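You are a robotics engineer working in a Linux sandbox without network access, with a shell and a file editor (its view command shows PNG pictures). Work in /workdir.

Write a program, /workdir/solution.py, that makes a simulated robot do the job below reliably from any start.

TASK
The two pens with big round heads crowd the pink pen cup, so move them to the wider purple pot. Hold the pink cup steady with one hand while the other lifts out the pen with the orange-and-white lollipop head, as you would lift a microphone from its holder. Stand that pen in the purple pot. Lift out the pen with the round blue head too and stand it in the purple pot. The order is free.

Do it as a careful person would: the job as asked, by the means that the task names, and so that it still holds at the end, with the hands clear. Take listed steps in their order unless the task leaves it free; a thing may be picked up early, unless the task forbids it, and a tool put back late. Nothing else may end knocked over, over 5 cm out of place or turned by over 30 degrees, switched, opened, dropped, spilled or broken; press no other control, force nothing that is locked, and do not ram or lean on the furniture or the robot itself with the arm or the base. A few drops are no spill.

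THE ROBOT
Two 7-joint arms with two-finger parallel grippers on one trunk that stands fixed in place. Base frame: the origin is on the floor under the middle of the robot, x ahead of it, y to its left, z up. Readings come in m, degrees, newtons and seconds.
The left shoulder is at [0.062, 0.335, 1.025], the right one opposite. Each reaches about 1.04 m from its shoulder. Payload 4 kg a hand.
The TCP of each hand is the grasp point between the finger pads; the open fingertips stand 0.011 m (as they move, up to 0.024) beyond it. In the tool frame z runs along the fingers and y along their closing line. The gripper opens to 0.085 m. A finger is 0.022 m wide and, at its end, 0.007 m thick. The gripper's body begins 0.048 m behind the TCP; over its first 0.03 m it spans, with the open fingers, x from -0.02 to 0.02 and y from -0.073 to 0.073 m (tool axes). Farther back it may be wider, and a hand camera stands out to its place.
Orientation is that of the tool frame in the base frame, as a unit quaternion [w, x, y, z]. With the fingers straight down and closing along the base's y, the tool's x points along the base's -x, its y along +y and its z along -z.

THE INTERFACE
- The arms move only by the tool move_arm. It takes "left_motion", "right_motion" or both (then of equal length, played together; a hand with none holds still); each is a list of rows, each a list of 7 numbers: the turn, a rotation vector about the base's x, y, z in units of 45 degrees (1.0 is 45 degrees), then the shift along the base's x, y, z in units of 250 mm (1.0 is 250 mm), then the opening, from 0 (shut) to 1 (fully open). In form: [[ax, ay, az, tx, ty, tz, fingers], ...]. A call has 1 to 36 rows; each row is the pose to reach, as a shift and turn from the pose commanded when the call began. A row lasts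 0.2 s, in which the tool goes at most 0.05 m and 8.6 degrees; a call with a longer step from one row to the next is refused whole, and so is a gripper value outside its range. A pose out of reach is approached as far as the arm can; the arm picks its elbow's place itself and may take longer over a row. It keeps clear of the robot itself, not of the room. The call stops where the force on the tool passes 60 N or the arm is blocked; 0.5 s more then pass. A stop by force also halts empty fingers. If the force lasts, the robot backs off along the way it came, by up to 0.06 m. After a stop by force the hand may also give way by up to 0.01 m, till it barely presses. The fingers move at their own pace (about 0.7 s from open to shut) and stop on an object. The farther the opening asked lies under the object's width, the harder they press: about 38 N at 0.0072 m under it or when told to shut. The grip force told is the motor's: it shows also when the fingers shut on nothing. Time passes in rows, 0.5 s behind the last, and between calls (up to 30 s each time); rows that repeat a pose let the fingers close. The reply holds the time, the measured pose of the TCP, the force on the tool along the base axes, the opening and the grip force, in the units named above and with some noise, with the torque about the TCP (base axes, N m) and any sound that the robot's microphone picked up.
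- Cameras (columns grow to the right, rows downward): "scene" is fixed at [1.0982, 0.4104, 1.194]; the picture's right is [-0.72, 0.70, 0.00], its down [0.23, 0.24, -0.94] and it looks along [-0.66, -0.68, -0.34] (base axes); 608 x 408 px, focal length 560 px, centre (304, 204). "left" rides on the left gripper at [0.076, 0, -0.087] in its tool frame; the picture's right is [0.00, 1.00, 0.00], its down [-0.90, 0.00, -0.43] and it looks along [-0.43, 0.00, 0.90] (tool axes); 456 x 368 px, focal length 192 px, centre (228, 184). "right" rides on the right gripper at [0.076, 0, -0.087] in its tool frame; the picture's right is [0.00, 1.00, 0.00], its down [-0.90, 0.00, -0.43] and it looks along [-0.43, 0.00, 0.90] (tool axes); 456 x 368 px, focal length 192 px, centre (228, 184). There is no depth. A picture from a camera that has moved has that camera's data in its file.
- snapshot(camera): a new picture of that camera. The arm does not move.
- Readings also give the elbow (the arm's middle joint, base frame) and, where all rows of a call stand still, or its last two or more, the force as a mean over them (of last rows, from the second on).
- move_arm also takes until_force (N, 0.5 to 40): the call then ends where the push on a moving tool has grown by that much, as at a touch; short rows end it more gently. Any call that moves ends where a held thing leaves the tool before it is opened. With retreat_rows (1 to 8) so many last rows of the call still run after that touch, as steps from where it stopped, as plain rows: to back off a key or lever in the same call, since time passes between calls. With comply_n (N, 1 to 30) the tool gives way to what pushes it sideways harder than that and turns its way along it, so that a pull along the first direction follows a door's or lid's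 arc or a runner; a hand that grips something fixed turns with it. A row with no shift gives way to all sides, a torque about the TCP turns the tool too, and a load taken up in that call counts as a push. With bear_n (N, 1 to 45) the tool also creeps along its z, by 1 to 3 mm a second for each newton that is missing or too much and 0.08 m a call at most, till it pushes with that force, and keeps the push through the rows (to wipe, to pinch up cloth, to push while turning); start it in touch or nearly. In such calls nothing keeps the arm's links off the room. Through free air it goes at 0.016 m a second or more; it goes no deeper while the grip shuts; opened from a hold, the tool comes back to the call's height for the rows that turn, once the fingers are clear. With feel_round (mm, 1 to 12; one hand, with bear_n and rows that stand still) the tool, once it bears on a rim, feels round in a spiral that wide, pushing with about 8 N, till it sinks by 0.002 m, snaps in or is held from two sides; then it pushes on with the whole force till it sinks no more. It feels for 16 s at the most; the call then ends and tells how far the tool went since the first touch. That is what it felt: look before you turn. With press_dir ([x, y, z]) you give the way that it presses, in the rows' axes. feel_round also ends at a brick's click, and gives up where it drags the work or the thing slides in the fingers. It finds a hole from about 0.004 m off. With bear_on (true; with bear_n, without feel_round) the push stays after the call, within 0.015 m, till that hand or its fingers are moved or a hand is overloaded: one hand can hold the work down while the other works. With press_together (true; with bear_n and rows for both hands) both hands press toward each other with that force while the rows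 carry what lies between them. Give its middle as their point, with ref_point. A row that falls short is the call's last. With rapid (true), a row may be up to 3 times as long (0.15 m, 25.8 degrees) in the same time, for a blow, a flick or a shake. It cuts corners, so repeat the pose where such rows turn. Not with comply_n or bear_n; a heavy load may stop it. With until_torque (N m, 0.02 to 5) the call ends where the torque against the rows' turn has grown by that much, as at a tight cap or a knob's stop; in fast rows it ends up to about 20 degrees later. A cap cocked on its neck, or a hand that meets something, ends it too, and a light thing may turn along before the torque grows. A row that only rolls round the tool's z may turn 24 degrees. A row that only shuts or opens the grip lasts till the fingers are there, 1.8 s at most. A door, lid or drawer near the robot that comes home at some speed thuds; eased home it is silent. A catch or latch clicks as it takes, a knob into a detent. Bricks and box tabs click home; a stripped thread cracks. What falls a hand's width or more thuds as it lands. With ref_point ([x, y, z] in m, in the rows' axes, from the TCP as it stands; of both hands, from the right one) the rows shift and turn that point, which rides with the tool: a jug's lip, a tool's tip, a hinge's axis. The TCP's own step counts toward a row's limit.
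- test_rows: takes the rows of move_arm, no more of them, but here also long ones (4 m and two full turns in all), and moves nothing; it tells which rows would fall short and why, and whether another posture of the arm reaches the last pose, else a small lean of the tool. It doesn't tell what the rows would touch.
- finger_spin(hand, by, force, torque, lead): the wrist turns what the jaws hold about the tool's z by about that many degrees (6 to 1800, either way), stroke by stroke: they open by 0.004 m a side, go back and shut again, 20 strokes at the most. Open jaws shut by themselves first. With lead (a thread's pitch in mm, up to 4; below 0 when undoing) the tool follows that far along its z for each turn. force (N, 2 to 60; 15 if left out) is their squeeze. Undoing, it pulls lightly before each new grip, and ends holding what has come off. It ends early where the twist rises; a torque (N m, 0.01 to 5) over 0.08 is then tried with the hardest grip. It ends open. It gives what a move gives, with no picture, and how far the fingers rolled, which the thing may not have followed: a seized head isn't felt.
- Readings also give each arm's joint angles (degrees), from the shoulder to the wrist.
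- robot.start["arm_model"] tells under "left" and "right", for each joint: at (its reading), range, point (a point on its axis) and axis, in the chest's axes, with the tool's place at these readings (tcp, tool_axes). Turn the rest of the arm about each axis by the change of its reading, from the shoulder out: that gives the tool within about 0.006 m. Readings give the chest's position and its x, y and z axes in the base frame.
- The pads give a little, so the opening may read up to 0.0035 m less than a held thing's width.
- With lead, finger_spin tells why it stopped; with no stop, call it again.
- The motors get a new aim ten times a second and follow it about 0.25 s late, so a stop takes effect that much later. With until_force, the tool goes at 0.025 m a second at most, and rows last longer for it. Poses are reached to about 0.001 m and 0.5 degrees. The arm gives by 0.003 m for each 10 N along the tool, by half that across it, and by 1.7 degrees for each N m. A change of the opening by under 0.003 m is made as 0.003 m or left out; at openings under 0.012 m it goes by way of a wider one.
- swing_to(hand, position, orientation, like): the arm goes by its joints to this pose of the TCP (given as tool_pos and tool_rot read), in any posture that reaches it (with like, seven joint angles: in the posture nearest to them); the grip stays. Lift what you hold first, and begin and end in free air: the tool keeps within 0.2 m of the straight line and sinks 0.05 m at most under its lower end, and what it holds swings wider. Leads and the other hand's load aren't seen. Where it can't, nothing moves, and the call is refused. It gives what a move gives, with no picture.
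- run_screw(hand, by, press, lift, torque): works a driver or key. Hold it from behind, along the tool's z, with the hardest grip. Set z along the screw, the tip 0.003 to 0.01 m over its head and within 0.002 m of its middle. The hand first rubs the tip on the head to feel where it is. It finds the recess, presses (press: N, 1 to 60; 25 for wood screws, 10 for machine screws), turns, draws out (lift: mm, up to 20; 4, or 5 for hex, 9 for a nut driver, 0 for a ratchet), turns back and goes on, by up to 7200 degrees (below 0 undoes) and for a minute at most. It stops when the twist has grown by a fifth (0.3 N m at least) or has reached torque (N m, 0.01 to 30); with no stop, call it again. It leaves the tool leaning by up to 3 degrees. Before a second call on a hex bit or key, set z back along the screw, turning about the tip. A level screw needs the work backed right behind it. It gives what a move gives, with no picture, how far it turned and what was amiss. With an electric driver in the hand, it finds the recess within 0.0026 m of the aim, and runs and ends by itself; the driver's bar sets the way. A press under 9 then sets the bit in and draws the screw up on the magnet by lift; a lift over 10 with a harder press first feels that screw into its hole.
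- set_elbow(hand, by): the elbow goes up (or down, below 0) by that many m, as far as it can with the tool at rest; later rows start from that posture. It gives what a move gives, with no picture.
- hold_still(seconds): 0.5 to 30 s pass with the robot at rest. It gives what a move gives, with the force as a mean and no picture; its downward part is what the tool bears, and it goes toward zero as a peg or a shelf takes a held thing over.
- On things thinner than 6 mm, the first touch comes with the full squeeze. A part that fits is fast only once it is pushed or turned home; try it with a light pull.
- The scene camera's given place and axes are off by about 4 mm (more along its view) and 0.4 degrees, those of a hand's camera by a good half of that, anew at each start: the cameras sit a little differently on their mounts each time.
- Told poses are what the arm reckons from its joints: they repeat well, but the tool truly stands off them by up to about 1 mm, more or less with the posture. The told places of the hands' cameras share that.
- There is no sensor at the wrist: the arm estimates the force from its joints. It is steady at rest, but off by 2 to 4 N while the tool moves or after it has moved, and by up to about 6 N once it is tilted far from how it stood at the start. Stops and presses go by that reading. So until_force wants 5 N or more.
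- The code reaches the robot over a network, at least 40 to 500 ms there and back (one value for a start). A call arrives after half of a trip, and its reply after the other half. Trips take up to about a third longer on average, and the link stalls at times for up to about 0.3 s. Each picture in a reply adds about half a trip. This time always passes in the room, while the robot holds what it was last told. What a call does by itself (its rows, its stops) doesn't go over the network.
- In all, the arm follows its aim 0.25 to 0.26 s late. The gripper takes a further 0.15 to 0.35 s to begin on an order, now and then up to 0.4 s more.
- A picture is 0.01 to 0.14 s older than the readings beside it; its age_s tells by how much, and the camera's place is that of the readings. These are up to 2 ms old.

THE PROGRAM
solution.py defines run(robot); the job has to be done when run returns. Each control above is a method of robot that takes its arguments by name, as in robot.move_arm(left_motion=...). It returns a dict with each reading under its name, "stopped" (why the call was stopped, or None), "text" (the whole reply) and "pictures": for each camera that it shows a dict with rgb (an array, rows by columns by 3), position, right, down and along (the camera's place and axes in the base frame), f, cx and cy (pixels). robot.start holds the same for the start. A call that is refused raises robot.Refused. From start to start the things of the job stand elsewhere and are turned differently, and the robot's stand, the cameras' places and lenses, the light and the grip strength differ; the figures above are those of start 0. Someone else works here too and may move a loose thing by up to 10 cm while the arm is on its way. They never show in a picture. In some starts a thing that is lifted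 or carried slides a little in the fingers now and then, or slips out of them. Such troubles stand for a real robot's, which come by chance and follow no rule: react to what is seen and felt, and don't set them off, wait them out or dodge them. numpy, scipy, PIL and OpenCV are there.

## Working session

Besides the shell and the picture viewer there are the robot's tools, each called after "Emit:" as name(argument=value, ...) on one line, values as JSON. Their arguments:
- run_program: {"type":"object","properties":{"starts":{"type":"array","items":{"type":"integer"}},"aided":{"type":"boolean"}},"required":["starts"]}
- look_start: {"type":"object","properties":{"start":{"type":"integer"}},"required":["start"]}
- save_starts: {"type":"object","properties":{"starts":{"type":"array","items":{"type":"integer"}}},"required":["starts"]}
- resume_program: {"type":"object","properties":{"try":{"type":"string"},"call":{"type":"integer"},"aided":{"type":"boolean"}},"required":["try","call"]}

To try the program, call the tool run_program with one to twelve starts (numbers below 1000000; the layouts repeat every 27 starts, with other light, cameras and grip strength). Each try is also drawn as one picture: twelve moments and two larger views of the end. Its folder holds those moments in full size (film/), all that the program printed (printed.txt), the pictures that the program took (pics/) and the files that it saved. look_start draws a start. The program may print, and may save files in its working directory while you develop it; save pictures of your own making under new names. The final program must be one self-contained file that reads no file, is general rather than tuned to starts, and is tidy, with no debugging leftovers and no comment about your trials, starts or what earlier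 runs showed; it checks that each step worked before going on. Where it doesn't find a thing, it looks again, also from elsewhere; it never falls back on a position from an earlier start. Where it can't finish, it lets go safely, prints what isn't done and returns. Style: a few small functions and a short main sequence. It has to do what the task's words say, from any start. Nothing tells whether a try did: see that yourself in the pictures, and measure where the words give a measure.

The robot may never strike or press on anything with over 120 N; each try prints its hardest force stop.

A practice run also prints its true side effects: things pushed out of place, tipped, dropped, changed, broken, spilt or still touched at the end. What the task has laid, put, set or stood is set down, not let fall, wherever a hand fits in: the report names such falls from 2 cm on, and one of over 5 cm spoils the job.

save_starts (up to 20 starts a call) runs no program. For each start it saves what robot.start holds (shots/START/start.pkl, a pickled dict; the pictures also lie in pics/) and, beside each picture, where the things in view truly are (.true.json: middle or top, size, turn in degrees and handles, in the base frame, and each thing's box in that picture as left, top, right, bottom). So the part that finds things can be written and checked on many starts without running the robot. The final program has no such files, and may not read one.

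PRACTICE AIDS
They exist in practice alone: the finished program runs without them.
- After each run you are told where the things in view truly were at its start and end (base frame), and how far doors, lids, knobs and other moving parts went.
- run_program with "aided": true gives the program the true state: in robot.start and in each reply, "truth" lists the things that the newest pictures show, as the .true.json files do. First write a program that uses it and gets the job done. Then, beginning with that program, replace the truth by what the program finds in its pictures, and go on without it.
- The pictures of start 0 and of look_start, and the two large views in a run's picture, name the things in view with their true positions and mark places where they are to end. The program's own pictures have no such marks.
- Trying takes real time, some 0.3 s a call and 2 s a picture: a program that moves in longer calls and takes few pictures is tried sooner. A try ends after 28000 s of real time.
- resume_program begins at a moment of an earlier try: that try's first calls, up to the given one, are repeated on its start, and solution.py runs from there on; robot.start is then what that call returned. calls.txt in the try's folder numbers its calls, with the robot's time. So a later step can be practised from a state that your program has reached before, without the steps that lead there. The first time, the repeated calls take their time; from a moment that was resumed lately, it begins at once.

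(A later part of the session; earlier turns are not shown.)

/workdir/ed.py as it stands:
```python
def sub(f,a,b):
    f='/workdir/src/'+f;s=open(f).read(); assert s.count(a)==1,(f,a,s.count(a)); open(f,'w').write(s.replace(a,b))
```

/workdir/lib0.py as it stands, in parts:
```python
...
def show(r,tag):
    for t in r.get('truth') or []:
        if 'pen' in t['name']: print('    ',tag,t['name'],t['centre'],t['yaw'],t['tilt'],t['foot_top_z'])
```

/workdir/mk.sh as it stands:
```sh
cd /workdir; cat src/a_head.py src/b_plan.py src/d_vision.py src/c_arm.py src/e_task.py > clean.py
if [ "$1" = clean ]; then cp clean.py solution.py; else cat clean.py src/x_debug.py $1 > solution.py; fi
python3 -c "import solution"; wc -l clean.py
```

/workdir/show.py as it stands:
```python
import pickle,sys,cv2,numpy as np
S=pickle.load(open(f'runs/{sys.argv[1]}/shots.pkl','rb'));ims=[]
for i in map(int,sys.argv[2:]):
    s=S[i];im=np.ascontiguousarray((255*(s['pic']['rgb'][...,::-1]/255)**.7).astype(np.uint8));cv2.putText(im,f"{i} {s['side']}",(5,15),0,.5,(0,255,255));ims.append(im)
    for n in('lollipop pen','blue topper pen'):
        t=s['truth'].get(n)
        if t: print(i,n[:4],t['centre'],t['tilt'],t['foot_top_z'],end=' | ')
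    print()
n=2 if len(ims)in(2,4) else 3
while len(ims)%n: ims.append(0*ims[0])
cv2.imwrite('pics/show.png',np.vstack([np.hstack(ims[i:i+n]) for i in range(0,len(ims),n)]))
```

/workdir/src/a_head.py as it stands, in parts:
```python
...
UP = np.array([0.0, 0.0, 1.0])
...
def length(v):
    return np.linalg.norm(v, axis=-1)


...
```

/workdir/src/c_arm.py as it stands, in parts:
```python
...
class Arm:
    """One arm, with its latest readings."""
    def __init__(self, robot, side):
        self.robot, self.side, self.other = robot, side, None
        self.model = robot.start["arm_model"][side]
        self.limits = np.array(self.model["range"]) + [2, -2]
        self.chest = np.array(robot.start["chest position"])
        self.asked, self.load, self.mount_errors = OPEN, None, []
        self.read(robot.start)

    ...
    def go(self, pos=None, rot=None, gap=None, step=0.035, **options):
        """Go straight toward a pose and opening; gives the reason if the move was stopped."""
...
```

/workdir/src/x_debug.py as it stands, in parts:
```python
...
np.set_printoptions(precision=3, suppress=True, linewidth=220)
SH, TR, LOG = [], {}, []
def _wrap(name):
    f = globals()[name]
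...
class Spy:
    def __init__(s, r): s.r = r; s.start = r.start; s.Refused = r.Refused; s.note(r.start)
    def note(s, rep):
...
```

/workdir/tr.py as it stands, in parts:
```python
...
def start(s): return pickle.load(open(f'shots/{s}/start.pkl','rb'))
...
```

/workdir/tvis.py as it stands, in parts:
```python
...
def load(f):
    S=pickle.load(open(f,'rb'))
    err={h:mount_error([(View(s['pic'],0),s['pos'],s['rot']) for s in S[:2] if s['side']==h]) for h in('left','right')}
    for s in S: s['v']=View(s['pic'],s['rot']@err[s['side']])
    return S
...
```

Emit:
run_program(starts=[1,14,16,248], aided=true)

```text
start 1: the program ran to its end; ended at 276 s after 134 calls; force stops 0; side effects: none; picture: runs/011_start1/film.png
truly, at the start (base frame, m): pink pen cup middle [0.8, -0.08, 0.784], turned -90.0 degrees; lollipop pen middle [0.79, -0.093, 0.817], turned -93.0 degrees; pen pot middle [0.914, -0.032, 0.779], turned -39.0 degrees; blue topper pen middle [0.815, -0.091, 0.818], turned -91.0 degrees; bookmark ribbon middle [0.643, -0.413, 0.716]; lilac pen middle [0.784, -0.072, 0.813], turned -90.0 degrees; white pen middle [0.797, -0.063, 0.807], turned -90.0 degrees
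truly, at the end (base frame, m): pink pen cup middle [0.8, -0.08, 0.784], turned -90.0 degrees; lollipop pen middle [0.898, -0.028, 0.805], turned -116.0 degrees; pen pot middle [0.914, -0.028, 0.779], turned -39.0 degrees; blue topper pen middle [0.911, -0.012, 0.805], turned -172.0 degrees; white pen middle [0.797, -0.062, 0.807], turned -86.0 degrees; lilac pen middle [0.783, -0.072, 0.813], turned -90.0 degrees; notebook cover middle [0.833, -0.352, 0.748], turned to -0.0 degrees (shut 0.0, open 182.0); black notebook middle [0.833, -0.353, 0.738], turned -103.0 degrees; monitor power button middle [1.192, -0.227, 0.745], slid to -0.0 (shut 0.0, open 0.002); monitor middle [1.226, -0.017, 0.886], turned -89.0 degrees; bookmark ribbon middle [0.643, -0.413, 0.716]; monitor cord middle [1.182, -0.165, 0.655]
truly, parts that move: notebook cover turns from 0 (shut) to 182 (open) degrees: -0 at the start, -0 to -0 on the way, -0 at the end; top pink drawer slides from 0 (shut) to 360 (open) mm: 0 at the start, 0 to 0 on the way, 0 at the end; monitor power button slides from 0 (shut) to 2 (open) mm: -0 at the start, -0 to -0 on the way, -0 at the end; lamp shade turns from 0 (shut) to -33 (open) degrees: -0 at the start, -0 to -0 on the way, -0 at the end
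Trouble: the left arm fell short
Trouble: the left arm fell short
END [('loll', 35, [-16, 0, 26]), ('blue', 34, [-3, 16, 26])]

start 14: the program ran to its end; ended at 176 s after 93 calls; force stops 0; side effects: none; picture: runs/011_start14/film.png
truly, at the start (base frame, m): pink pen cup middle [0.7, -0.13, 0.784], turned -90.0 degrees; lollipop pen middle [0.69, -0.143, 0.817], turned -93.0 degrees; pen pot middle [0.588, -0.117, 0.779], turned 76.0 degrees; blue topper pen middle [0.715, -0.141, 0.818], turned -91.0 degrees; bookmark ribbon middle [0.543, -0.463, 0.716]; white pen middle [0.697, -0.113, 0.807], turned -90.0 degrees; lilac pen middle [0.684, -0.122, 0.813], turned -90.0 degrees; notebook cover middle [0.733, -0.402, 0.748], turned to -0.0 degrees (shut 0.0, open 182.0); black notebook middle [0.733, -0.402, 0.738], turned -103.0 degrees; wooden hanger middle [0.673, 0.321, 0.736], turned 158.0 degrees
truly, at the end (base frame, m): pink pen cup middle [0.7, -0.129, 0.784], turned -90.0 degrees; lollipop pen middle [0.598, -0.107, 0.804], turned -61.0 degrees; pen pot middle [0.588, -0.117, 0.779], turned 76.0 degrees; blue topper pen middle [0.573, -0.122, 0.805], turned -49.0 degrees; lilac pen middle [0.684, -0.121, 0.813], turned -90.0 degrees; white pen middle [0.697, -0.111, 0.807], turned -86.0 degrees; notebook cover middle [0.733, -0.402, 0.748], turned to -0.0 degrees (shut 0.0, open 182.0); black notebook middle [0.733, -0.402, 0.738], turned -103.0 degrees; bookmark ribbon middle [0.543, -0.463, 0.716]
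truly, parts that move: notebook cover turns from 0 (shut) to 182 (open) degrees: -0 at the start, -0 to -0 on the way, -0 at the end; lamp shade turns from 0 (shut) to -33 (open) degrees: -0 at the start, -0 to -0 on the way, -0 at the end; monitor power button slides from 0 (shut) to 2 (open) mm: -0 at the start, -0 to -0 on the way, -0 at the end; top pink drawer slides from 0 (shut) to 360 (open) mm: 0 at the start, 0 to 0 on the way, 0 at the end
Trouble: no free way for the right hand
Trouble: no free way for the right hand
Trouble: no free way for the right hand
Trouble: no free way for the right hand
Trouble: no free way for the right hand
Trouble: no free way for the right hand
Not done: the blue pen does not stand in the purple pot.
END [('loll', 36, [10, 10, 25]), ('blue', 34, [-15, -5, 26])]

start 16: the program ran to its end; ended at 277 s after 151 calls; force stops 0; side effects: none; picture: runs/011_start16/film.png
truly, at the start (base frame, m): pink pen cup middle [0.8, -0.08, 0.784], turned -90.0 degrees; lollipop pen middle [0.79, -0.093, 0.817], turned -93.0 degrees; pen pot middle [0.99, 0.035, 0.779], turned -139.0 degrees; blue topper pen middle [0.815, -0.091, 0.818], turned -91.0 degrees; lilac pen middle [0.784, -0.072, 0.813], turned -90.0 degrees; bookmark ribbon middle [0.643, -0.413, 0.716]; white pen middle [0.797, -0.063, 0.807], turned -90.0 degrees
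truly, at the end (base frame, m): pink pen cup middle [0.801, -0.077, 0.784], turned -91.0 degrees; lollipop pen middle [0.988, 0.049, 0.804], turned -62.0 degrees; pen pot middle [0.99, 0.035, 0.779], turned -139.0 degrees; blue topper pen middle [0.969, 0.014, 0.818], turned -87.0 degrees; white pen middle [0.799, -0.059, 0.807], turned -87.0 degrees; lilac pen middle [0.79, -0.062, 0.812], turned -87.0 degrees; monitor middle [1.226, -0.017, 0.886], turned -89.0 degrees; notebook cover middle [0.833, -0.352, 0.748], turned to -0.0 degrees (shut 0.0, open 182.0); black notebook middle [0.833, -0.353, 0.738], turned -103.0 degrees; monitor power button middle [1.192, -0.227, 0.745], slid to -0.0 (shut 0.0, open 0.002); monitor cord middle [1.182, -0.165, 0.655]; wooden hanger middle [0.773, 0.371, 0.736], turned 157.0 degrees
truly, parts that move: notebook cover turns from 0 (shut) to 182 (open) degrees: -0 at the start, -0 to -0 on the way, -0 at the end; monitor power button slides from 0 (shut) to 2 (open) mm: -0 at the start, -0 to -0 on the way, -0 at the end
Trouble: stopped in row 3 (right hand): the held thing left the tool; the commanded pose is now the measured one
Trouble: stopped in row 4 (right hand): the held thing left the tool; the commanded pose is now the measured one
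Trouble: stopped in row 3 (right hand): the held thing left the tool; the commanded pose is now the measured one
Trouble: stopped in row 3 (right hand): the held thing left the tool; the commanded pose is now the measured one
END [('loll', 35, [-2, 14, 25]), ('blue', 11, [-21, -21, 39])]

start 248: the program ran to its end; ended at 438 s after 269 calls; force stops 0; side effects: lolly pen on the floor; rolling pin was pushed out of place; picture: runs/011_start248/film.png
truly, at the start (base frame, m): pink pen cup middle [0.75, -0.03, 0.784], turned -90.0 degrees; lollipop pen middle [0.74, -0.043, 0.817], turned -93.0 degrees; pen pot middle [0.694, 0.096, 0.779], turned 155.0 degrees; blue topper pen middle [0.765, -0.041, 0.818], turned -91.0 degrees; bookmark ribbon middle [0.593, -0.363, 0.716]; lilac pen middle [0.734, -0.022, 0.813], turned -90.0 degrees; white pen middle [0.747, -0.013, 0.807], turned -90.0 degrees; notebook cover middle [0.783, -0.302, 0.748], turned to -0.0 degrees (shut 0.0, open 182.0); black notebook middle [0.783, -0.302, 0.738], turned -103.0 degrees
truly, at the end (base frame, m): pink pen cup middle [0.75, -0.029, 0.784], turned -90.0 degrees; pen pot middle [0.694, 0.096, 0.779], turned 155.0 degrees; blue topper pen middle [0.766, -0.04, 0.818], turned -93.0 degrees; bookmark ribbon middle [0.593, -0.363, 0.716]; white pen middle [0.748, -0.012, 0.807], turned -87.0 degrees; lilac pen middle [0.734, -0.021, 0.813], turned -90.0 degrees; wooden hanger middle [0.723, 0.421, 0.736], turned 158.0 degrees; notebook cover middle [0.783, -0.302, 0.748], turned to -0.0 degrees (shut 0.0, open 182.0); black notebook middle [0.783, -0.302, 0.738], turned -103.0 degrees; top pink drawer middle [0.798, -0.536, 0.606], slid to 0.0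 (shut 0.0, open 0.36)
truly, parts that move: notebook cover turns from 0 (shut) to 182 (open) degrees: -0 at the start, -0 to -0 on the way, -0 at the end; lamp shade turns from 0 (shut) to -33 (open) degrees: -0 at the start, -0 to -0 on the way, -0 at the end; top pink drawer slides from 0 (shut) to 360 (open) mm: 0 at the start, 0 to 0 on the way, 0 at the end
Trouble: stopped in row 8 (left hand): the held thing left the tool; the commanded pose is now the measured one
Trouble: the lollipop pen is not to be seen
Trouble: the lollipop pen is not to be seen
Trouble: the lollipop pen is not to be seen
Trouble: the lollipop pen is not to be seen
Trouble: the lollipop pen is not to be seen
Trouble: the lollipop pen is not to be seen
Not done: the lollipop pen does not stand in the purple pot.
Not done: the blue pen does not stand in the purple pot.
END [('loll', 85, [-224, -30, -768]), ('blue', 7, [72, -136, 39])]
```

```bash
cd /workdir && grep -n -B22 -A4 "held thing" runs/011_start248/log.txt | cut -c1-175 | head -40; echo; grep -B4 -A3 "held thing" runs/011_start16/log.txt | cut -c1-150 | head -9; echo; grep -E "choose left|move_ l" runs/011_start1/log.txt | cut -c1-140 | head -36; tail -22 runs/011_start14/log.txt | cut -c1-140 | head -16
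```

```text
37-  choose left n468 [-32  30  31] gaps [25, 70, 2, 4, 20, 27] (0.6s)
38-47.0 move_ l [ 0.688 -0.03   0.971] [-32  30  30] g45.2 f0 F[-1  2 -2] el[0.42 0.41 1.23] q[166 -62 105 104 133  46 -59]  
39-48.1 move_ l [ 0.688 -0.03   0.912] [-32  30  30] g45.2 f0 F[-1  1 -1] el[0.44 0.41 1.18] q[167 -70 108 106 143  49 -64]  
40-snap 6 left
41-  fit_ball orange v[6] [ 0.729 -0.057  0.885] 0.720 (0.0s)
42-51.2 move_ l [ 0.721 -0.052  0.89 ] [-32  30  30] g45.2 f0 F[-2  2 -2] el[0.46 0.38 1.15] q[170 -73 110  98 144  46 -62]  
43-53.1 move_ l [ 0.721 -0.052  0.89 ] [-32  30  30] g32.8 f36 F[-2  2 -2] el[0.46 0.38 1.15] q[170 -73 110  98 144  46 -62]  
44-55.4 move_ l [ 0.721 -0.051  1.071] [-32  30  30] g32.8 f36 F[-1  2 -1] el[0.38 0.38 1.29] q[169 -52 106  90 108  38 -40]  
45-56.6 move_ r [ 0.75  -0.036  0.797] [90 12  0] g70.7 f0 F[0 0 0] el[ 0.45 -0.43  0.91] q[ -12  107 -100   29   26   72   96]  
46-58.1 move_ r [ 0.75  -0.1    0.825] [90 12  0] g70.7 f0 F[-1  2 -2] el[ 0.44 -0.47  0.92] q[ -18  105 -101   31   28   76   94]  
47-59.9 move_ r [ 0.75  -0.099  0.971] [90 12  0] g70.7 f0 F[ 0  0 -2] el[ 0.45 -0.49  1.01] q[ -20   94 -102   38   26   75   82]  
48-61.9 move_ r [ 0.675 -0.308  0.97 ] [80 12  0] g85.3 f0 F[-1  2 -1] el[ 0.32 -0.66  0.98] q[ -50   96 -103   62   27   72   78]  
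49-  choose left n576 [-11  39   4] gaps [99, 40, 124, 102, 89, 352] (0.6s)
50-64.8 move_ l [0.717 0.127 1.069] [-12  39   4] g32.5 f36 F[0 2 0] el[0.34 0.45 1.32] q[154 -46 101  96  95  52 -68]  
51-66.8 move_ r [ 0.664 -0.082  0.969] [80 12  0] g85.3 f0 F[ 0  0 -2] el[ 0.39 -0.59  1.  ] q[-38  95 -96  82  32  40  66]  
52-snap 7 right
53-snap 8 left
54-  fit_shaft lollipop pen v[7, 8] [0.697 0.103 0.913] 0.052 (0.4s)
55-  choose left n576 [-12  36   5] gaps [99, 40, 125, 102, 90, 134] (0.7s)
56-69.1 move_ l [0.717 0.127 1.07 ] [-11  36   5] g32.5 f36 F[-1  2 -1] el[0.33 0.45 1.32] q[154 -46 101  98 100  50 -72]  
57-snap 9 right
58-  fit_vessel purple pot v[9] [0.693 0.096 0.73 ] 0.676 (0.0s)
59:71.3 move_ l [0.716 0.128 0.961] [-12  36   5] g25.3 f0 F[-1  2  0] el[0.38 0.45 1.27] q[157 -55 109 107 121  51 -90] stopped in row 8 (left hand): the held thing left the 
60-72.1 move_ l [0.716 0.128 0.961] [-11  36   5] g25.3 f0 F[0 2 0] el[0.38 0.45 1.27] q[157 -55 109 107 121  51 -90]  
61-73.9 move_ r [ 0.704 -0.287  0.97 ] [80 12  0] g85.3 f0 F[ 0  1 -2] el[ 0.34 -0.64  0.99] q[ -46   96 -102   57   26   72   79]  
62-75.8 move_ l [0.655 0.004 0.97 ] [-20  30   0] g85.3 f0 F[-1  2 -2] el[0.41 0.38 1.25] q[ 170  -58  107  112  132   62 -105]  
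63-77.2 move_ r [ 0.724 -0.177  0.97 ] [80 12  0] g85.3 f0 F[ 0  1 -2] el[ 0.38 -0.6   0.99] q[ -38   96 -101   62   28   60   75]  

118.7 move_ r [ 0.8   -0.086  0.796] [80 18  0] g85.1 f0 F[ 1 -4  2] el[ 0.45 -0.46  0.93] q[-17 104 -95  33  27  63  90]  
120.3 move_ r [ 0.8   -0.086  0.796] [80 18  0] g60.0 f0 F[ 1 -4  2] el[ 0.45 -0.46  0.93] q[-17 104 -95  33  27  63  90]  
121.6 move_ r [ 0.8   -0.086  0.796] [80 18  0] g56.4 f28 F[ 1 -4  2] el[ 0.45 -0.46  0.93] q[-17 104 -95  33  27  63  90]  
  choose left n486 [-51  29 -18] gaps [28, 136, 158, 11, 8, 9] (0.8s)
124.3 move_ l [ 0.792 -0.057  0.969] [-51  29 -18] g40.1 f0 F[-1 -2 -2] el[0.46 0.42 1.11] q[165 -78  94  74  92  29 -34] stopped in row 3 (right hand
126.1 move_ l [ 0.792 -0.057  0.969] [-51  29 -18] g40.1 f0 F[-1 -2 -2] el[0.46 0.42 1.12] q[165 -78  94  74  92  29 -34] stopped in row 1 (right hand
127.8 move_ r [ 0.8   -0.086  0.797] [80 18  0] g72.8 f0 F[ 1 -3  2] el[ 0.45 -0.46  0.93] q[-17 104 -95  33  27  62  90]  
129.6 move_ r [ 0.789 -0.146  0.832] [80 18  0] g72.8 f0 F[ 2 -4  2] el[ 0.43 -0.51  0.95] q[-24 101 -94  38  26  65  88]  
131.3 move_ r [ 0.789 -0.146  0.97 ] [80 18  0] g72.8 f0 F[ 1 -3  1] el[ 0.44 -0.52  1.04] q[-25  89 -95  41  25  67  77]  

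39.1 move_ l [ 0.705 -0.044  0.97 ] [-19  30   0] g85.3 f0 F[ 2  1 -1] el[0.45 0.35 1.19] q[ -2  68 -78  95 131  66 -90]  
  choose left n471 [-11  34  29] gaps [26, 99, 7, 4, 18, 12] (1.0s)
56.2 move_ l [ 0.735 -0.095  0.97 ] [-11  34  29] g45.2 f0 F[ 2 -1 -1] el[0.43 0.26 1.2 ] q[ 12  65 -69  76 118  66 -59]  
57.9 move_ l [ 0.733 -0.096  0.915] [-12  34  29] g45.2 f0 F[ 1  0 -1] el[0.45 0.26 1.18] q[ 12  70 -67  78 124  65 -65]  
62.1 move_ l [ 0.769 -0.106  0.891] [-11  34  29] g45.2 f0 F[ 1  2 -1] el[0.45 0.24 1.15] q[ 14  74 -66  70 125  61 -62]  
64.5 move_ l [ 0.769 -0.106  0.892] [-11  34  29] g32.8 f20 F[ 1  1 -1] el[0.45 0.24 1.15] q[ 14  74 -66  70 125  61 -62]  
67.2 move_ l [ 0.77  -0.103  1.07 ] [-11  34  29] g32.8 f19 F[ 2 -1 -2] el[0.42 0.25 1.23] q[ 15  62 -74  59 109  66 -41]  
  choose left n576 [-24  38   1] gaps [65, 43, 57, 65, 49, 325] (0.7s)
79.3 move_ l [0.906 0.014 1.069] [-24  38   1] g32.8 f19 F[ 2  1 -1] el[0.45 0.31 1.17] q[  4  70 -86  34  90  54 -18]  
  choose left n576 [-16  38  13] gaps [59, 39, 51, 55, 41, 133] (0.7s)
86.2 move_ l [0.906 0.015 1.072] [-15  37  13] g32.8 f19 F[3 0 0] el[0.45 0.29 1.18] q[  8  69 -82  35  98  57 -20]  
90.2 move_ l [0.906 0.013 0.916] [-16  37  13] g32.8 f20 F[ 2 -1 -2] el[0.47 0.32 1.12] q[  2  78 -75  50 110  46 -39]  
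93.1 move_ l [0.906 0.013 0.892] [-15  37  13] g32.8 f20 F[ 1  1 -2] el[0.47 0.32 1.11] q[  2  79 -73  51 111  44 -42] stopped in row 9 (lef
94.7 move_ l [0.906 0.013 0.892] [-15  37  13] g49.2 f0 F[ 1  1 -3] el[0.47 0.32 1.11] q[  2  79 -73  51 111  44 -42]  
97.0 move_ l [0.857 0.028 0.947] [-15  37  13] g49.2 f0 F[ 2 -1 -1] el[0.46 0.36 1.16] q[ -3  72 -74  65 111  50 -49]  
98.2 move_ l [0.857 0.027 0.97 ] [-15  37  13] g49.2 f0 F[ 1  1 -1] el[0.45 0.36 1.17] q[ -3  70 -75  63 108  51 -46]  
102.4 move_ l [0.821 0.002 0.97 ] [-20  30   0] g85.3 f0 F[ 2 -1 -1] el[0.46 0.39 1.14] q[ -7  76 -84  78 129  54 -70]  
112.1 move_ l [ 0.706 -0.043  0.971] [-20  30   0] g85.3 f0 F[ 1  0 -2] el[0.46 0.36 1.16] q[ -3  72 -84  95 134  70 -86]  
121.5 move_ l [0.685 0.034 0.97 ] [-20  30   0] g85.3 f0 F[ 3 -1 -2] el[0.44 0.44 1.17] q[-14  71 -87 107 134  69 -88]  
130.7 move_ l [0.752 0.068 0.969] [-10  30   0] g85.3 f0 F[ 1  0 -3] el[0.45 0.42 1.16] q[-12  72 -84  96 133  71 -87]  
  choose left n276 [ -3  53 178] gaps [25, 31, 65, 42, 46, 168] (0.4s)
144.3 move_ l [0.815 0.052 0.971] [ -3  53 177] g45.2 f0 F[ 2  1 -1] el[0.44 0.31 1.21] q[  4  65 -70  52  87  67 123]  
147.1 move_ l [0.815 0.052 0.793] [ -3  53 177] g45.2 f0 F[ 2  1 -1] el[0.47 0.32 1.13] q[  3  76 -61  62  99  54 107]  
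151.0 move_ l [0.838 0.052 0.757] [ -3  53 177] g45.2 f0 F[ 1  0 -1] el[0.47 0.3  1.1 ] q[  5  81 -60  55 100  52 110]  
153.2 move_ l [0.838 0.052 0.757] [ -3  53 177] g32.8 f19 F[ 1  0 -1] el[0.47 0.3  1.1 ] q[  5  81 -60  55 100  52 110]  
157.5 move_ l [0.842 0.051 1.069] [ -3  53 178] g32.8 f19 F[1 0 0] el[0.42 0.25 1.22] q[ 14  63 -69  25  81  75 142]  
  choose left n576 [-42  35 -26] gaps [39, 36, 15, 11, 3, 233] (0.7s)
162.4 move_ l [0.847 0.048 1.069] [ -8  57 158] g32.8 f20 F[ 2  0 -2] el[0.42 0.19 1.2 ] q[ 22  66 -71   2  80  81 142]  
163.6 move_ l [0.847 0.048 1.069] [ -7  57 158] g32.8 f19 F[ 2  0 -2] el[0.42 0.19 1.2 ] q[ 22  66 -71   2  80  81 142]  
164.7 move_ l [0.847 0.048 1.07 ] [ -8  56 158] g32.8 f19 F[ 1  1 -2] el[0.42 0.19 1.2 ] q[ 23  66 -71   2  80  81 142]  
  choose left n576 [-24  38 -29] gaps [38, 36, 12, 8, 9, 218] (0.6s)
168.3 move_ l [0.847 0.048 1.069] [-10  57 149] g32.8 f20 F[ 2  0 -2] el[0.42 0.19 1.2 ] q[ 22  66 -72   1  78  81 136]  
169.5 move_ l [0.847 0.048 1.069] [-10  57 149] g32.8 f20 F[ 2  0 -2] el[0.42 0.19 1.2 ] q[ 22  66 -72   1  78  81 136]  
170.7 move_ l [0.847 0.048 1.07 ] [-10  57 149] g32.8 f20 F[ 2 -1 -2] el[0.42 0.19 1.2 ] q[ 22  66 -72   1  78  81 136]  
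  choose left n576 [-15  40 -30] gaps [37, 36, 11, 10, 13, 212] (0.6s)
180.2 move_ l [0.906 0.012 1.07 ] [-15  40 -30] g32.8 f19 F[ 2  1 -3] el[0.46 0.23 1.11] q[  16   79 -138   28  148   74  -50]  
149.9 move_ r [ 0.672 -0.392  0.97 ] [80 12  0] g85.3 f0 F[-2  5  0] el[ 0.31 -0.67  0.99] q[ -52   95 -102   49   23   85   83]  
  choose left n576 [-12  36  13] gaps [102, 43, 38, 92, 111, 193] (0.5s)
153.0 move_ l [ 0.549 -0.142  1.07 ] [-12  36  13] g27.5 f20 F[1 2 1] el[0.25 0.19 1.38] q[ 38  34 -36  86  81  57 -84]  
154.8 move_ r [ 0.588 -0.295  0.97 ] [90 12  0] g85.3 f0 F[0 3 1] el[ 0.29 -0.68  0.99] q[ -55   96 -100   72   24   76   79]  
snap 17 right
snap 18 left
  fit_shaft blue pen v[17, 18] [ 0.578 -0.132  0.91 ] 0.045 (0.4s)
  choose left n576 [-7 36 17] gaps [104, 41, 39, 93, 112, 76] (0.6s)
158.2 move_ l [ 0.548 -0.145  1.068] [-7 37 17] g27.5 f20 F[-1  1  2] el[0.25 0.17 1.37] q[ 41  36 -34  82  80  63 -81]  
snap 19 right
  fit_vessel purple pot v[19] [ 0.588 -0.112  0.73 ] 0.387 (0.0s)
162.0 move_ l [ 0.547 -0.143  0.919] [-7 36 17] g27.5 f19 F[2 1 3] el[0.28 0.12 1.31] q[  44   47  -28   93   96   58 -105]  
165.0 move_ l [ 0.549 -0.144  0.892] [-7 36 17] g27.5 f20 F[0 2 4] el[0.29 0.11 1.3 ] q[  45   50  -27   93   99   58 -109] stopped in row 9
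166.5 move_ l [ 0.548 -0.143  0.892] [-7 36 17] g44.1 f0 F[0 0 3] el[0.29 0.11 1.3 ] q[  45   50  -27   93   99   58 -109]  
168.3 move_ l [ 0.496 -0.137  0.945] [-7 36 17] g44.1 f0 F[ 0 -1  3] el[0.25 0.13 1.34] q[  48   42  -30   98   92   61 -107]  
169.4 move_ l [ 0.497 -0.137  0.97 ] [-7 36 17] g44.1 f0 F[0 0 0] el[0.25 0.14 1.35] q[  47   40  -31   96   89   62 -103]  
```

View /workdir/runs/011_start248/film.png

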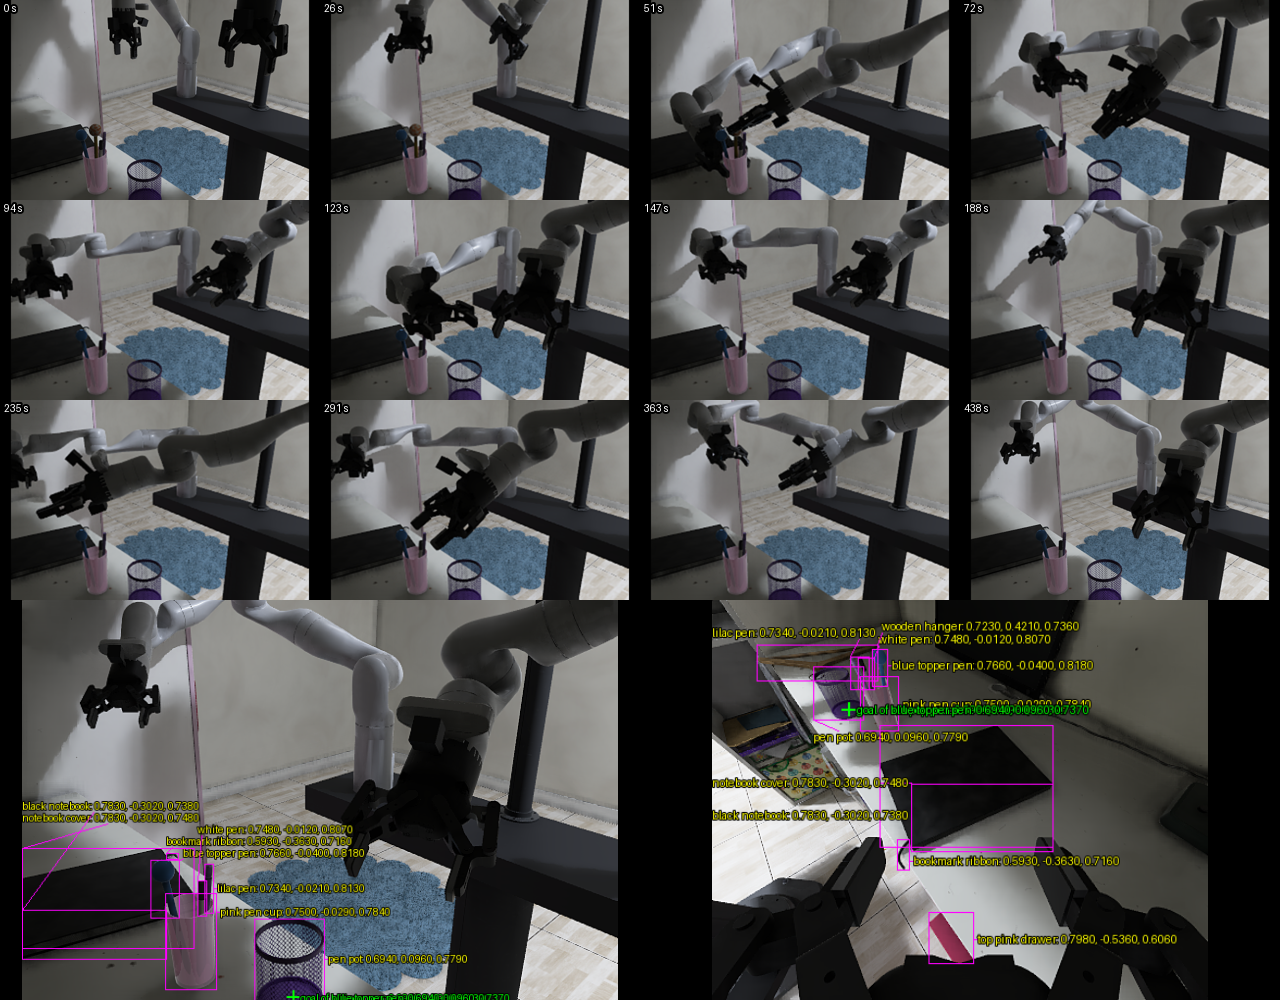

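```bash
cd /workdir && cat > rel.py <<'E'
import pickle,sys,glob,numpy as np
np.set_printoptions(precision=1,suppress=True)
for f in sorted(glob.glob(f'runs/{sys.argv[1]}*/shots.pkl')):
    S=pickle.load(open(f,'rb'));print(f[5:-10],end=' ')
    for i,s in enumerate(S):
        if s['side']=='left' and s['gap']<.035:
            n='lollipop pen' if s['gap']>.03 else 'blue topper pen';t=s['truth'][n];L=.0685 if s['gap']>.03 else .071
            c=np.array(t['centre']);h=s['pos']+.011*s['rot'][:,2]
            print(i,n[:4],'g%.1f'%(1e3*s['gap']),'head dz %.1f'%(1e3*(c[2]+L*np.cos(np.radians(t['tilt']))-h[2])),'t',t['tilt'],end=' | ')
    print()
E
python3 rel.py 01; python3 show.py 011_start248 7 8 9; cp pics/show.png pics/show_a.png; python3 show.py 011_start1 9 10 11; python3 -c "
import cv2,numpy as np
cv2.imwrite('pics/show.png',np.vstack([cv2.imread('pics/show_a.png'),cv2.imread('pics/show.png')]))"; grep -n -i "left the tool" runs/011_start248/calls.txt | cut -c1-300; sed -n 36,46p runs/011_start248/calls.txt | cut -c1-120
```

```text
010_start1 8 loll g32.8 head dz -2.6 t 4 | 
010_start22 8 loll g32.9 head dz -0.4 t 2 | 17 blue g27.6 head dz 0.9 t 5 | 
011_start1 8 loll g32.8 head dz -1.0 t 8 | 20 loll g32.8 head dz -4.6 t 15 | 30 blue g27.6 head dz 1.6 t 11 | 
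011_start14 8 loll g32.8 head dz -2.7 t 10 | 18 blue g27.5 head dz -0.2 t 11 | 
011_start16 8 loll g32.9 head dz -3.5 t 7 | 34 blue g27.6 head dz 0.4 t 12 | 
011_start248 8 loll g32.5 head dz -0.4 t 10 | 
7 loll [0.712, 0.119, 0.994] 10 [0.906, 1.081] | 7 blue [0.766, -0.04, 0.818] 7 [0.732, 0.905] | 
8 loll [0.712, 0.119, 0.994] 10 [0.906, 1.081] | 8 blue [0.766, -0.04, 0.818] 7 [0.732, 0.905] | 
9 loll [0.716, 0.119, 0.995] 8 [0.907, 1.082] | 9 blue [0.766, -0.04, 0.818] 7 [0.732, 0.905] | 
9 loll [0.918, 0.014, 0.995] 5 [0.908, 1.081] | 9 blue [0.815, -0.091, 0.818] 7 [0.732, 0.905] | 
10 loll [0.917, 0.034, 0.741] 85 [0.714, 0.767] | 10 blue [0.815, -0.091, 0.818] 7 [0.732, 0.905] | 
11 loll [0.917, 0.034, 0.741] 85 [0.714, 0.767] | 11 blue [0.815, -0.091, 0.818] 7 [0.732, 0.905] | 
36 66.8 s move_arm
37 66.8 s snapshot
38 67.0 s snapshot
39 69.1 s move_arm
40 69.1 s snapshot
41 71.3 s move_arm
42 72.1 s move_arm
43 73.9 s move_arm
44 75.8 s move_arm
45 77.2 s move_arm
46 77.3 s snapshot
```

View /workdir/pics/show.png

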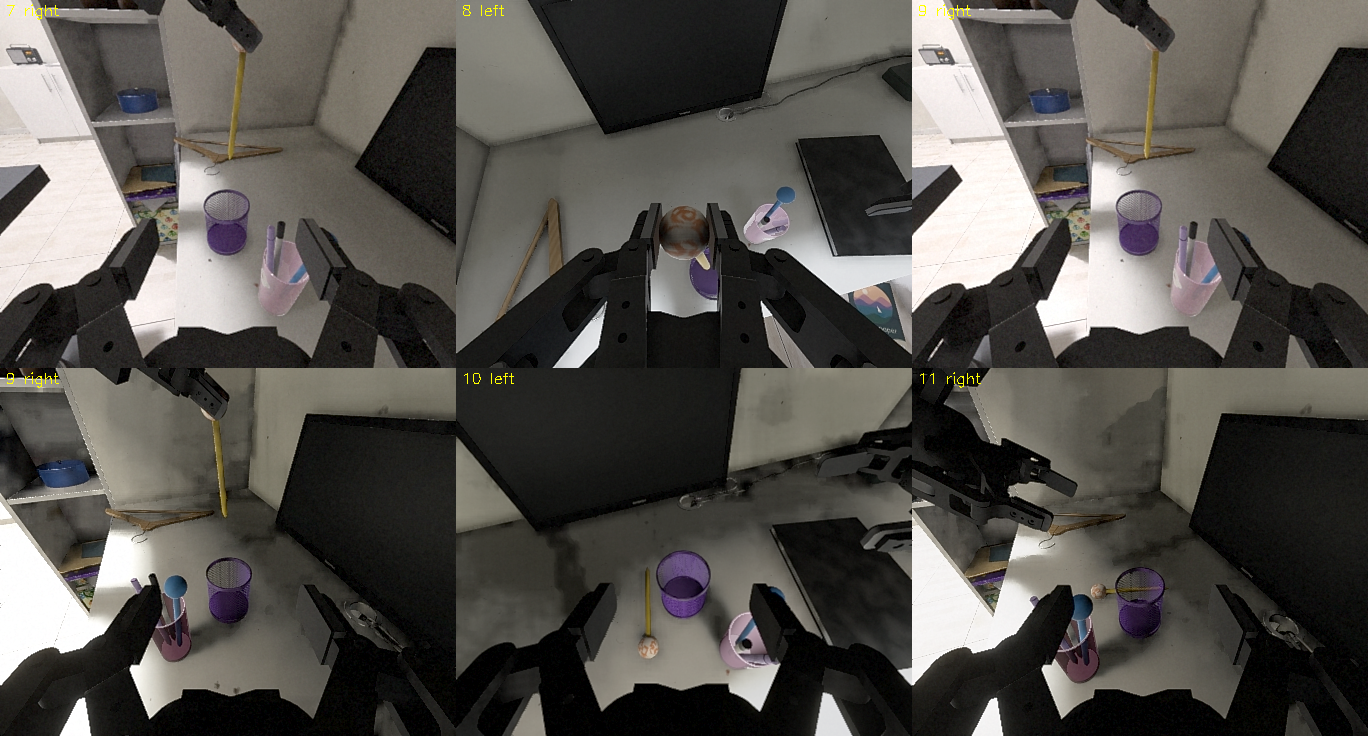

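```bash
cd /workdir && cat > src/x_exp.py <<'E'

def _run(robot):
    L=Arm(robot,'left');L.asked=.025
    for i in range(6):
        s=L.go(L.pos-.025*UP,step=.015)
        robot.snapshot(camera='right');t=TR['lollipop pen']
        print(L.pos,L.gap,t['centre'],t['tilt'],np.round(1000*(np.array(t['centre'])-L.pos)@L.rot),s)
E
python3 - <<'E'
import sys; sys.path.insert(0,'/workdir')
from ed import sub
sub('x_debug.py','s.start = r.start;','s.start = {**START0, **r.start};')
import pickle
d=pickle.load(open('/workdir/shots/0/start.pkl','rb'))
sub('x_debug.py','SH, TR, LOG = [], {}, []','SH, TR, LOG = [], {}, []\nSTART0 = '+repr({k:d[k] for k in('arm_model','chest position')}))
E
sh mk.sh src/x_exp.py
```

```text
700 clean.py
```

Emit:
resume_program(try="011_start248", call=40, aided=true)

```text
start 248: the program ran to its end; ended at 76 s after 12 calls; force stops 0; side effects: lolly pen on the floor; picture: runs/012_start248/film.png
truly, at the start (base frame, m): pink pen cup middle [0.75, -0.03, 0.784], turned -90.0 degrees; lollipop pen middle [0.74, -0.043, 0.817], turned -93.0 degrees; pen pot middle [0.694, 0.096, 0.779], turned 155.0 degrees; blue topper pen middle [0.765, -0.041, 0.818], turned -91.0 degrees; bookmark ribbon middle [0.593, -0.363, 0.716]; lilac pen middle [0.734, -0.022, 0.813], turned -90.0 degrees; white pen middle [0.747, -0.013, 0.807], turned -90.0 degrees; notebook cover middle [0.783, -0.302, 0.748], turned to -0.0 degrees (shut 0.0, open 182.0); black notebook middle [0.783, -0.302, 0.738], turned -103.0 degrees
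truly, at the end (base frame, m): pink pen cup middle [0.75, -0.029, 0.784], turned -90.0 degrees; lollipop pen middle [0.29, -0.1, 0.011], turned -176.0 degrees; pen pot middle [0.694, 0.096, 0.779], turned 155.0 degrees; blue topper pen middle [0.766, -0.04, 0.818], turned -93.0 degrees; white pen middle [0.748, -0.012, 0.807], turned -87.0 degrees; lilac pen middle [0.734, -0.021, 0.813], turned -90.0 degrees; notebook cover middle [0.783, -0.302, 0.748], turned to -0.0 degrees (shut 0.0, open 182.0); black notebook middle [0.783, -0.302, 0.738], turned -103.0 degrees; bookmark ribbon middle [0.593, -0.363, 0.716]; wooden hanger middle [0.723, 0.421, 0.736], turned 158.0 degrees
truly, parts that move: notebook cover turns from 0 (shut) to 182 (open) degrees: -0 at the start, -0 to -0 on the way, -0 at the end; top pink drawer slides from 0 (shut) to 360 (open) mm: 0 at the start, 0 to 0 on the way, 0 at the end
[0.717 0.128 1.045] 0.0325 [0.715, 0.12, 0.97] 8 [-60.  13.  44.] None
[0.716 0.127 1.02 ] 0.0325 [0.715, 0.119, 0.945] 8 [-59.  14.  45.] None
[0.717 0.128 0.996] 0.0248 [0.656, 0.157, 0.807] 130 [-192.    1.   58.] stopped in row 2 (left hand): the held thing left the tool; the commanded pose is now the measured one
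[0.716 0.128 0.97 ] 0.0248 [0.35, 0.087, 0.108] 81 [-889.  193.  225.] None
[0.717 0.128 0.945] 0.0248 [0.243, -0.103, 0.02] 93 [-961.  409.  208.] None
[0.717 0.127 0.92 ] 0.0248 [0.289, -0.101, 0.011] 85 [-923.  392.  235.] None
END [('loll', 85, [-405, -197, -768]), ('blue', 7, [72, -136, 39])]
```

```bash
cd /workdir && grep -h -E "^(loll|blue)" runs/009*/printed.txt runs/003*/printed.txt| cut -c1-200; sed -n 27,34p runs/011_start248/calls.txt; cat > src/x_exp.py <<'E'

def _run(robot):
    L=Arm(robot,'left');L.asked=.025;last=None
    for i in range(40):
        s=L.go(L.pos+(.045*UP if i<4 else np.array([.03,0,0])*(1 if i<8 or i%2 else -1)),step=.02)
        robot.snapshot(camera='left');t=TR['lollipop pen'];r=1000*(np.array(t['centre'])-L.pos)@L.rot
        if last is None or length(r-last)>1.5: print(i,robot.time,L.pos,L.gap,t['centre'],t['tilt'],np.round(r),s);last=r
        if s: break
E
sh mk.sh src/x_exp.py
```

```text
loll grip [-51 -13  57] t15 g32.8 lift [-52 -14  58] t15 g32.8 watch [-51 -13  58] t15 g32.8 over [-51 -13  57] t16 g32.8 in [-51 -13  57] t16 g32.8 end 36
blue grip [-81  12  28] t23 g19.6 lift [-225   12  118] t23 g19.6 watch [-225   11  119] t23 g19.6 over [-272   93   35] t23 g19.6 !!LOST [0.795, -0.089, 0.813]
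loll grip [-52 -14  57] t15 g32.8 lift [-51 -14  57] t15 g32.8 watch [-52 -14  58] t15 g32.8 over [-51 -13  55] t17 g32.8 in [-51 -14  55] t17 g32.8 end 36
blue grip [-67   0  41] t7 g27.5 lift [-67   0  41] t7 g27.5 watch [-67   0  41] t7 g27.5 over [-66   0  40] t6 g27.5 in [-66  -1  41] t5 g27.5 end 35
loll grip [-52 -13  57] t15 g32.8 lift [-52 -14  58] t15 g32.8 watch [-53 -14  58] t15 g32.8 over [-52 -13  58] t17 g32.8 in [-51 -13  58] t17 g32.8 end 35
blue grip [-66   0  41] t7 g27.5 lift [-66   0  40] t8 g27.5 watch [-66   0  40] t8 g27.5 over [-66   0  40] t5 g27.5 in [-65   0  41] t5 g27.5 end 35
loll grip [-51 -14  57] t15 g32.8 lift [-52 -13  57] t15 g32.8 watch [-52 -13  57] t15 g32.8 over [-52 -13  56] t16 g32.8 in [-52 -14  56] t16 g32.8 end 35
blue grip [-67   0  39] t8 g27.7 lift [-67   0  39] t8 g27.7 watch [-67   0  39] t8 g27.7 over [-67   0  39] t6 g27.7 in [-65   0  40] t5 g27.7 end 35
loll grip [-52 -14  57] t14 g32.8 lift [-52 -14  58] t14 g32.8 watch [-52 -14  58] t14 g32.8 over [-53 -14  57] t16 g32.8 in [-53 -14  56] t15 g32.8 end 36
blue grip [-65  -1  42] t7 g27.5 lift [-65  -1  42] t8 g27.5 watch [-65  -1  42] t7 g27.5 over [-65  -1  41] t5 g27.5 in [-65  -1  41] t5 g27.5 end 35
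loll grip [-52 -13  56] t15 g32.9 lift [-53 -14  57] t15 g32.9 watch [-53 -15  57] t15 g32.9 over [-53 -15  57] t16 g32.9 in [-53 -14  56] t16 g32.9 end 35
blue grip [-67   1  41] t7 g27.6 lift [-66   0  41] t7 g27.6 watch [-66   1  41] t7 g27.6 over [-66   0  40] t5 g27.6 in [-65   0  42] t4 g27.6 end 35
loll grip [-51 -13  57] t15 g32.9 lift [-51 -14  58] t15 g32.9 watch [-51 -14  58] t15 g32.9 over [-50 -13  56] t16 g32.9 in [-50 -12  52] t17 g32.4 end 35
blue grip [-66   1  41] t7 g27.6 lift [-66   1  41] t7 g27.6 watch [-66   1  41] t7 g27.6 over [-65   0  39] t2 g27.6 in [-64   1  39] t2 g27.6 end 35
loll grip [-51 -14  58] t15 g32.9 lift [-51 -13  53] t15 g32.6 watch [-52 -13  54] t16 g32.6 over [-51 -13  55] t17 g32.6 in [-51 -12  54] t17 g32.6 end 35
blue grip [-66   0  41] t7 g27.8 lift [-65   1  42] t7 g27.8 watch [-66   1  42] t7 g27.8 over [-66   2  41] t5 g27.8 in [-65   0  42] t5 g27.8 end 35
27 48.2 s snapshot
28 51.2 s move_arm
29 53.1 s move_arm
30 55.4 s move_arm
31 56.6 s move_arm
32 58.1 s move_arm
33 59.9 s move_arm
34 61.9 s move_arm
700 clean.py
```

Emit:
resume_program(try="011_start248", call=29, aided=true)

```text
start 248: the program ran to its end; ended at 97 s after 80 calls; force stops 0; side effects: pen cup is still touched; lolly pen is still touched; picture: runs/013_start248/film.png
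truly, at the start (base frame, m): pink pen cup middle [0.75, -0.03, 0.784], turned -90.0 degrees; lollipop pen middle [0.74, -0.043, 0.817], turned -93.0 degrees; pen pot middle [0.694, 0.096, 0.779], turned 155.0 degrees; blue topper pen middle [0.765, -0.041, 0.818], turned -91.0 degrees; bookmark ribbon middle [0.593, -0.363, 0.716]; lilac pen middle [0.734, -0.022, 0.813], turned -90.0 degrees; white pen middle [0.747, -0.013, 0.807], turned -90.0 degrees; notebook cover middle [0.783, -0.302, 0.748], turned to -0.0 degrees (shut 0.0, open 182.0); black notebook middle [0.783, -0.302, 0.738], turned -103.0 degrees
truly, at the end (base frame, m): pink pen cup middle [0.75, -0.029, 0.784], turned -90.0 degrees; lollipop pen middle [0.855, -0.041, 1.001], turned -95.0 degrees; pen pot middle [0.694, 0.096, 0.779], turned 155.0 degrees; blue topper pen middle [0.766, -0.04, 0.818], turned -93.0 degrees; lilac pen middle [0.734, -0.021, 0.813], turned -90.0 degrees; white pen middle [0.748, -0.012, 0.807], turned -86.0 degrees; notebook cover middle [0.783, -0.302, 0.748], turned to -0.0 degrees (shut 0.0, open 182.0); black notebook middle [0.783, -0.302, 0.738], turned -103.0 degrees; bookmark ribbon middle [0.593, -0.363, 0.716]; monitor middle [1.176, 0.034, 0.886], turned -89.0 degrees; monitor cord middle [1.132, -0.115, 0.655]
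truly, parts that move: notebook cover turns from 0 (shut) to 182 (open) degrees: -0 at the start, -0 to -0 on the way, -0 at the end
0 54.2 [ 0.721 -0.052  0.936] 0.0328 [0.741, -0.042, 0.862] 15 [-60.  13.  47.] None
4 59.1 [ 0.75  -0.051  1.07 ] 0.0325 [0.769, -0.041, 0.998] 15 [-59.  13.  45.] None
15 71.2 [ 0.841 -0.051  1.069] 0.0325 [0.858, -0.041, 0.998] 15 [-59.  14.  43.] None
22 78.8 [ 0.811 -0.051  1.07 ] 0.0325 [0.827, -0.041, 1.0] 15 [-58.  14.  42.] None
29 86.1 [ 0.84  -0.051  1.07 ] 0.0325 [0.855, -0.041, 1.002] 15 [-57.  14.  40.] None
END [('loll', 15, [161, -137, 222]), ('blue', 7, [72, -136, 39])]
```

```bash
cd /workdir && cat > src/x_exp.py <<'E'

def _run(robot):
    L=Arm(robot,'left');L.go(gap=.031)
    for i in range(12):
        s=L.go(L.pos-.0125*UP,step=.015)
        for k in range(4 if s or not L.holding else 1):
            robot.snapshot(camera='right');t=TR['lollipop pen']
            print(robot.time,L.pos[2],L.gap,t['centre'],t['tilt'],np.round(1000*(np.array(t['centre'])-L.pos)@L.rot),bool(s))
        if not L.holding: break
    print(LOG[0])
E
sh mk.sh src/x_exp.py
```

```text
700 clean.py
```

Emit:
resume_program(try="011_start248", call=40, aided=true)

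```text
start 248: the program ran to its end; ended at 72 s after 6 calls; force stops 0; side effects: none; picture: runs/014_start248/film.png
truly, at the start (base frame, m): pink pen cup middle [0.75, -0.03, 0.784], turned -90.0 degrees; lollipop pen middle [0.74, -0.043, 0.817], turned -93.0 degrees; pen pot middle [0.694, 0.096, 0.779], turned 155.0 degrees; blue topper pen middle [0.765, -0.041, 0.818], turned -91.0 degrees; bookmark ribbon middle [0.593, -0.363, 0.716]; lilac pen middle [0.734, -0.022, 0.813], turned -90.0 degrees; white pen middle [0.747, -0.013, 0.807], turned -90.0 degrees; notebook cover middle [0.783, -0.302, 0.748], turned to -0.0 degrees (shut 0.0, open 182.0); black notebook middle [0.783, -0.302, 0.738], turned -103.0 degrees
truly, at the end (base frame, m): pink pen cup middle [0.75, -0.029, 0.784], turned -90.0 degrees; lollipop pen middle [0.755, 0.176, 0.787], turned -13.0 degrees; pen pot middle [0.694, 0.096, 0.779], turned 155.0 degrees; blue topper pen middle [0.766, -0.04, 0.818], turned -93.0 degrees; lilac pen middle [0.734, -0.021, 0.813], turned -90.0 degrees; white pen middle [0.748, -0.012, 0.807], turned -87.0 degrees; notebook cover middle [0.783, -0.302, 0.748], turned to -0.0 degrees (shut 0.0, open 182.0); black notebook middle [0.783, -0.302, 0.738], turned -103.0 degrees; bookmark ribbon middle [0.593, -0.363, 0.716]
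truly, parts that move: notebook cover turns from 0 (shut) to 182 (open) degrees: -0 at the start, -0 to -0 on the way, -0 at the end
71.4 1.0582 0.0315 [0.755, 0.176, 0.787] 126 [-207.  -36.  182.] False
71.4 1.0582 0.0315 [0.755, 0.176, 0.787] 126 [-207.  -36.  182.] False
71.4 1.0582 0.0315 [0.755, 0.176, 0.787] 126 [-207.  -36.  182.] False
71.4 1.0582 0.0315 [0.755, 0.176, 0.787] 126 [-207.  -36.  182.] False
70.7 move_ l [0.717 0.128 1.07 ] [-11  36   5] g31.5 f0 F[-1  2 -1] el[0.33 0.45 1.32] q[154 -46 101  98 100  50 -72]  
END [('loll', 126, [61, 80, 8]), ('blue', 7, [72, -136, 39])]
```

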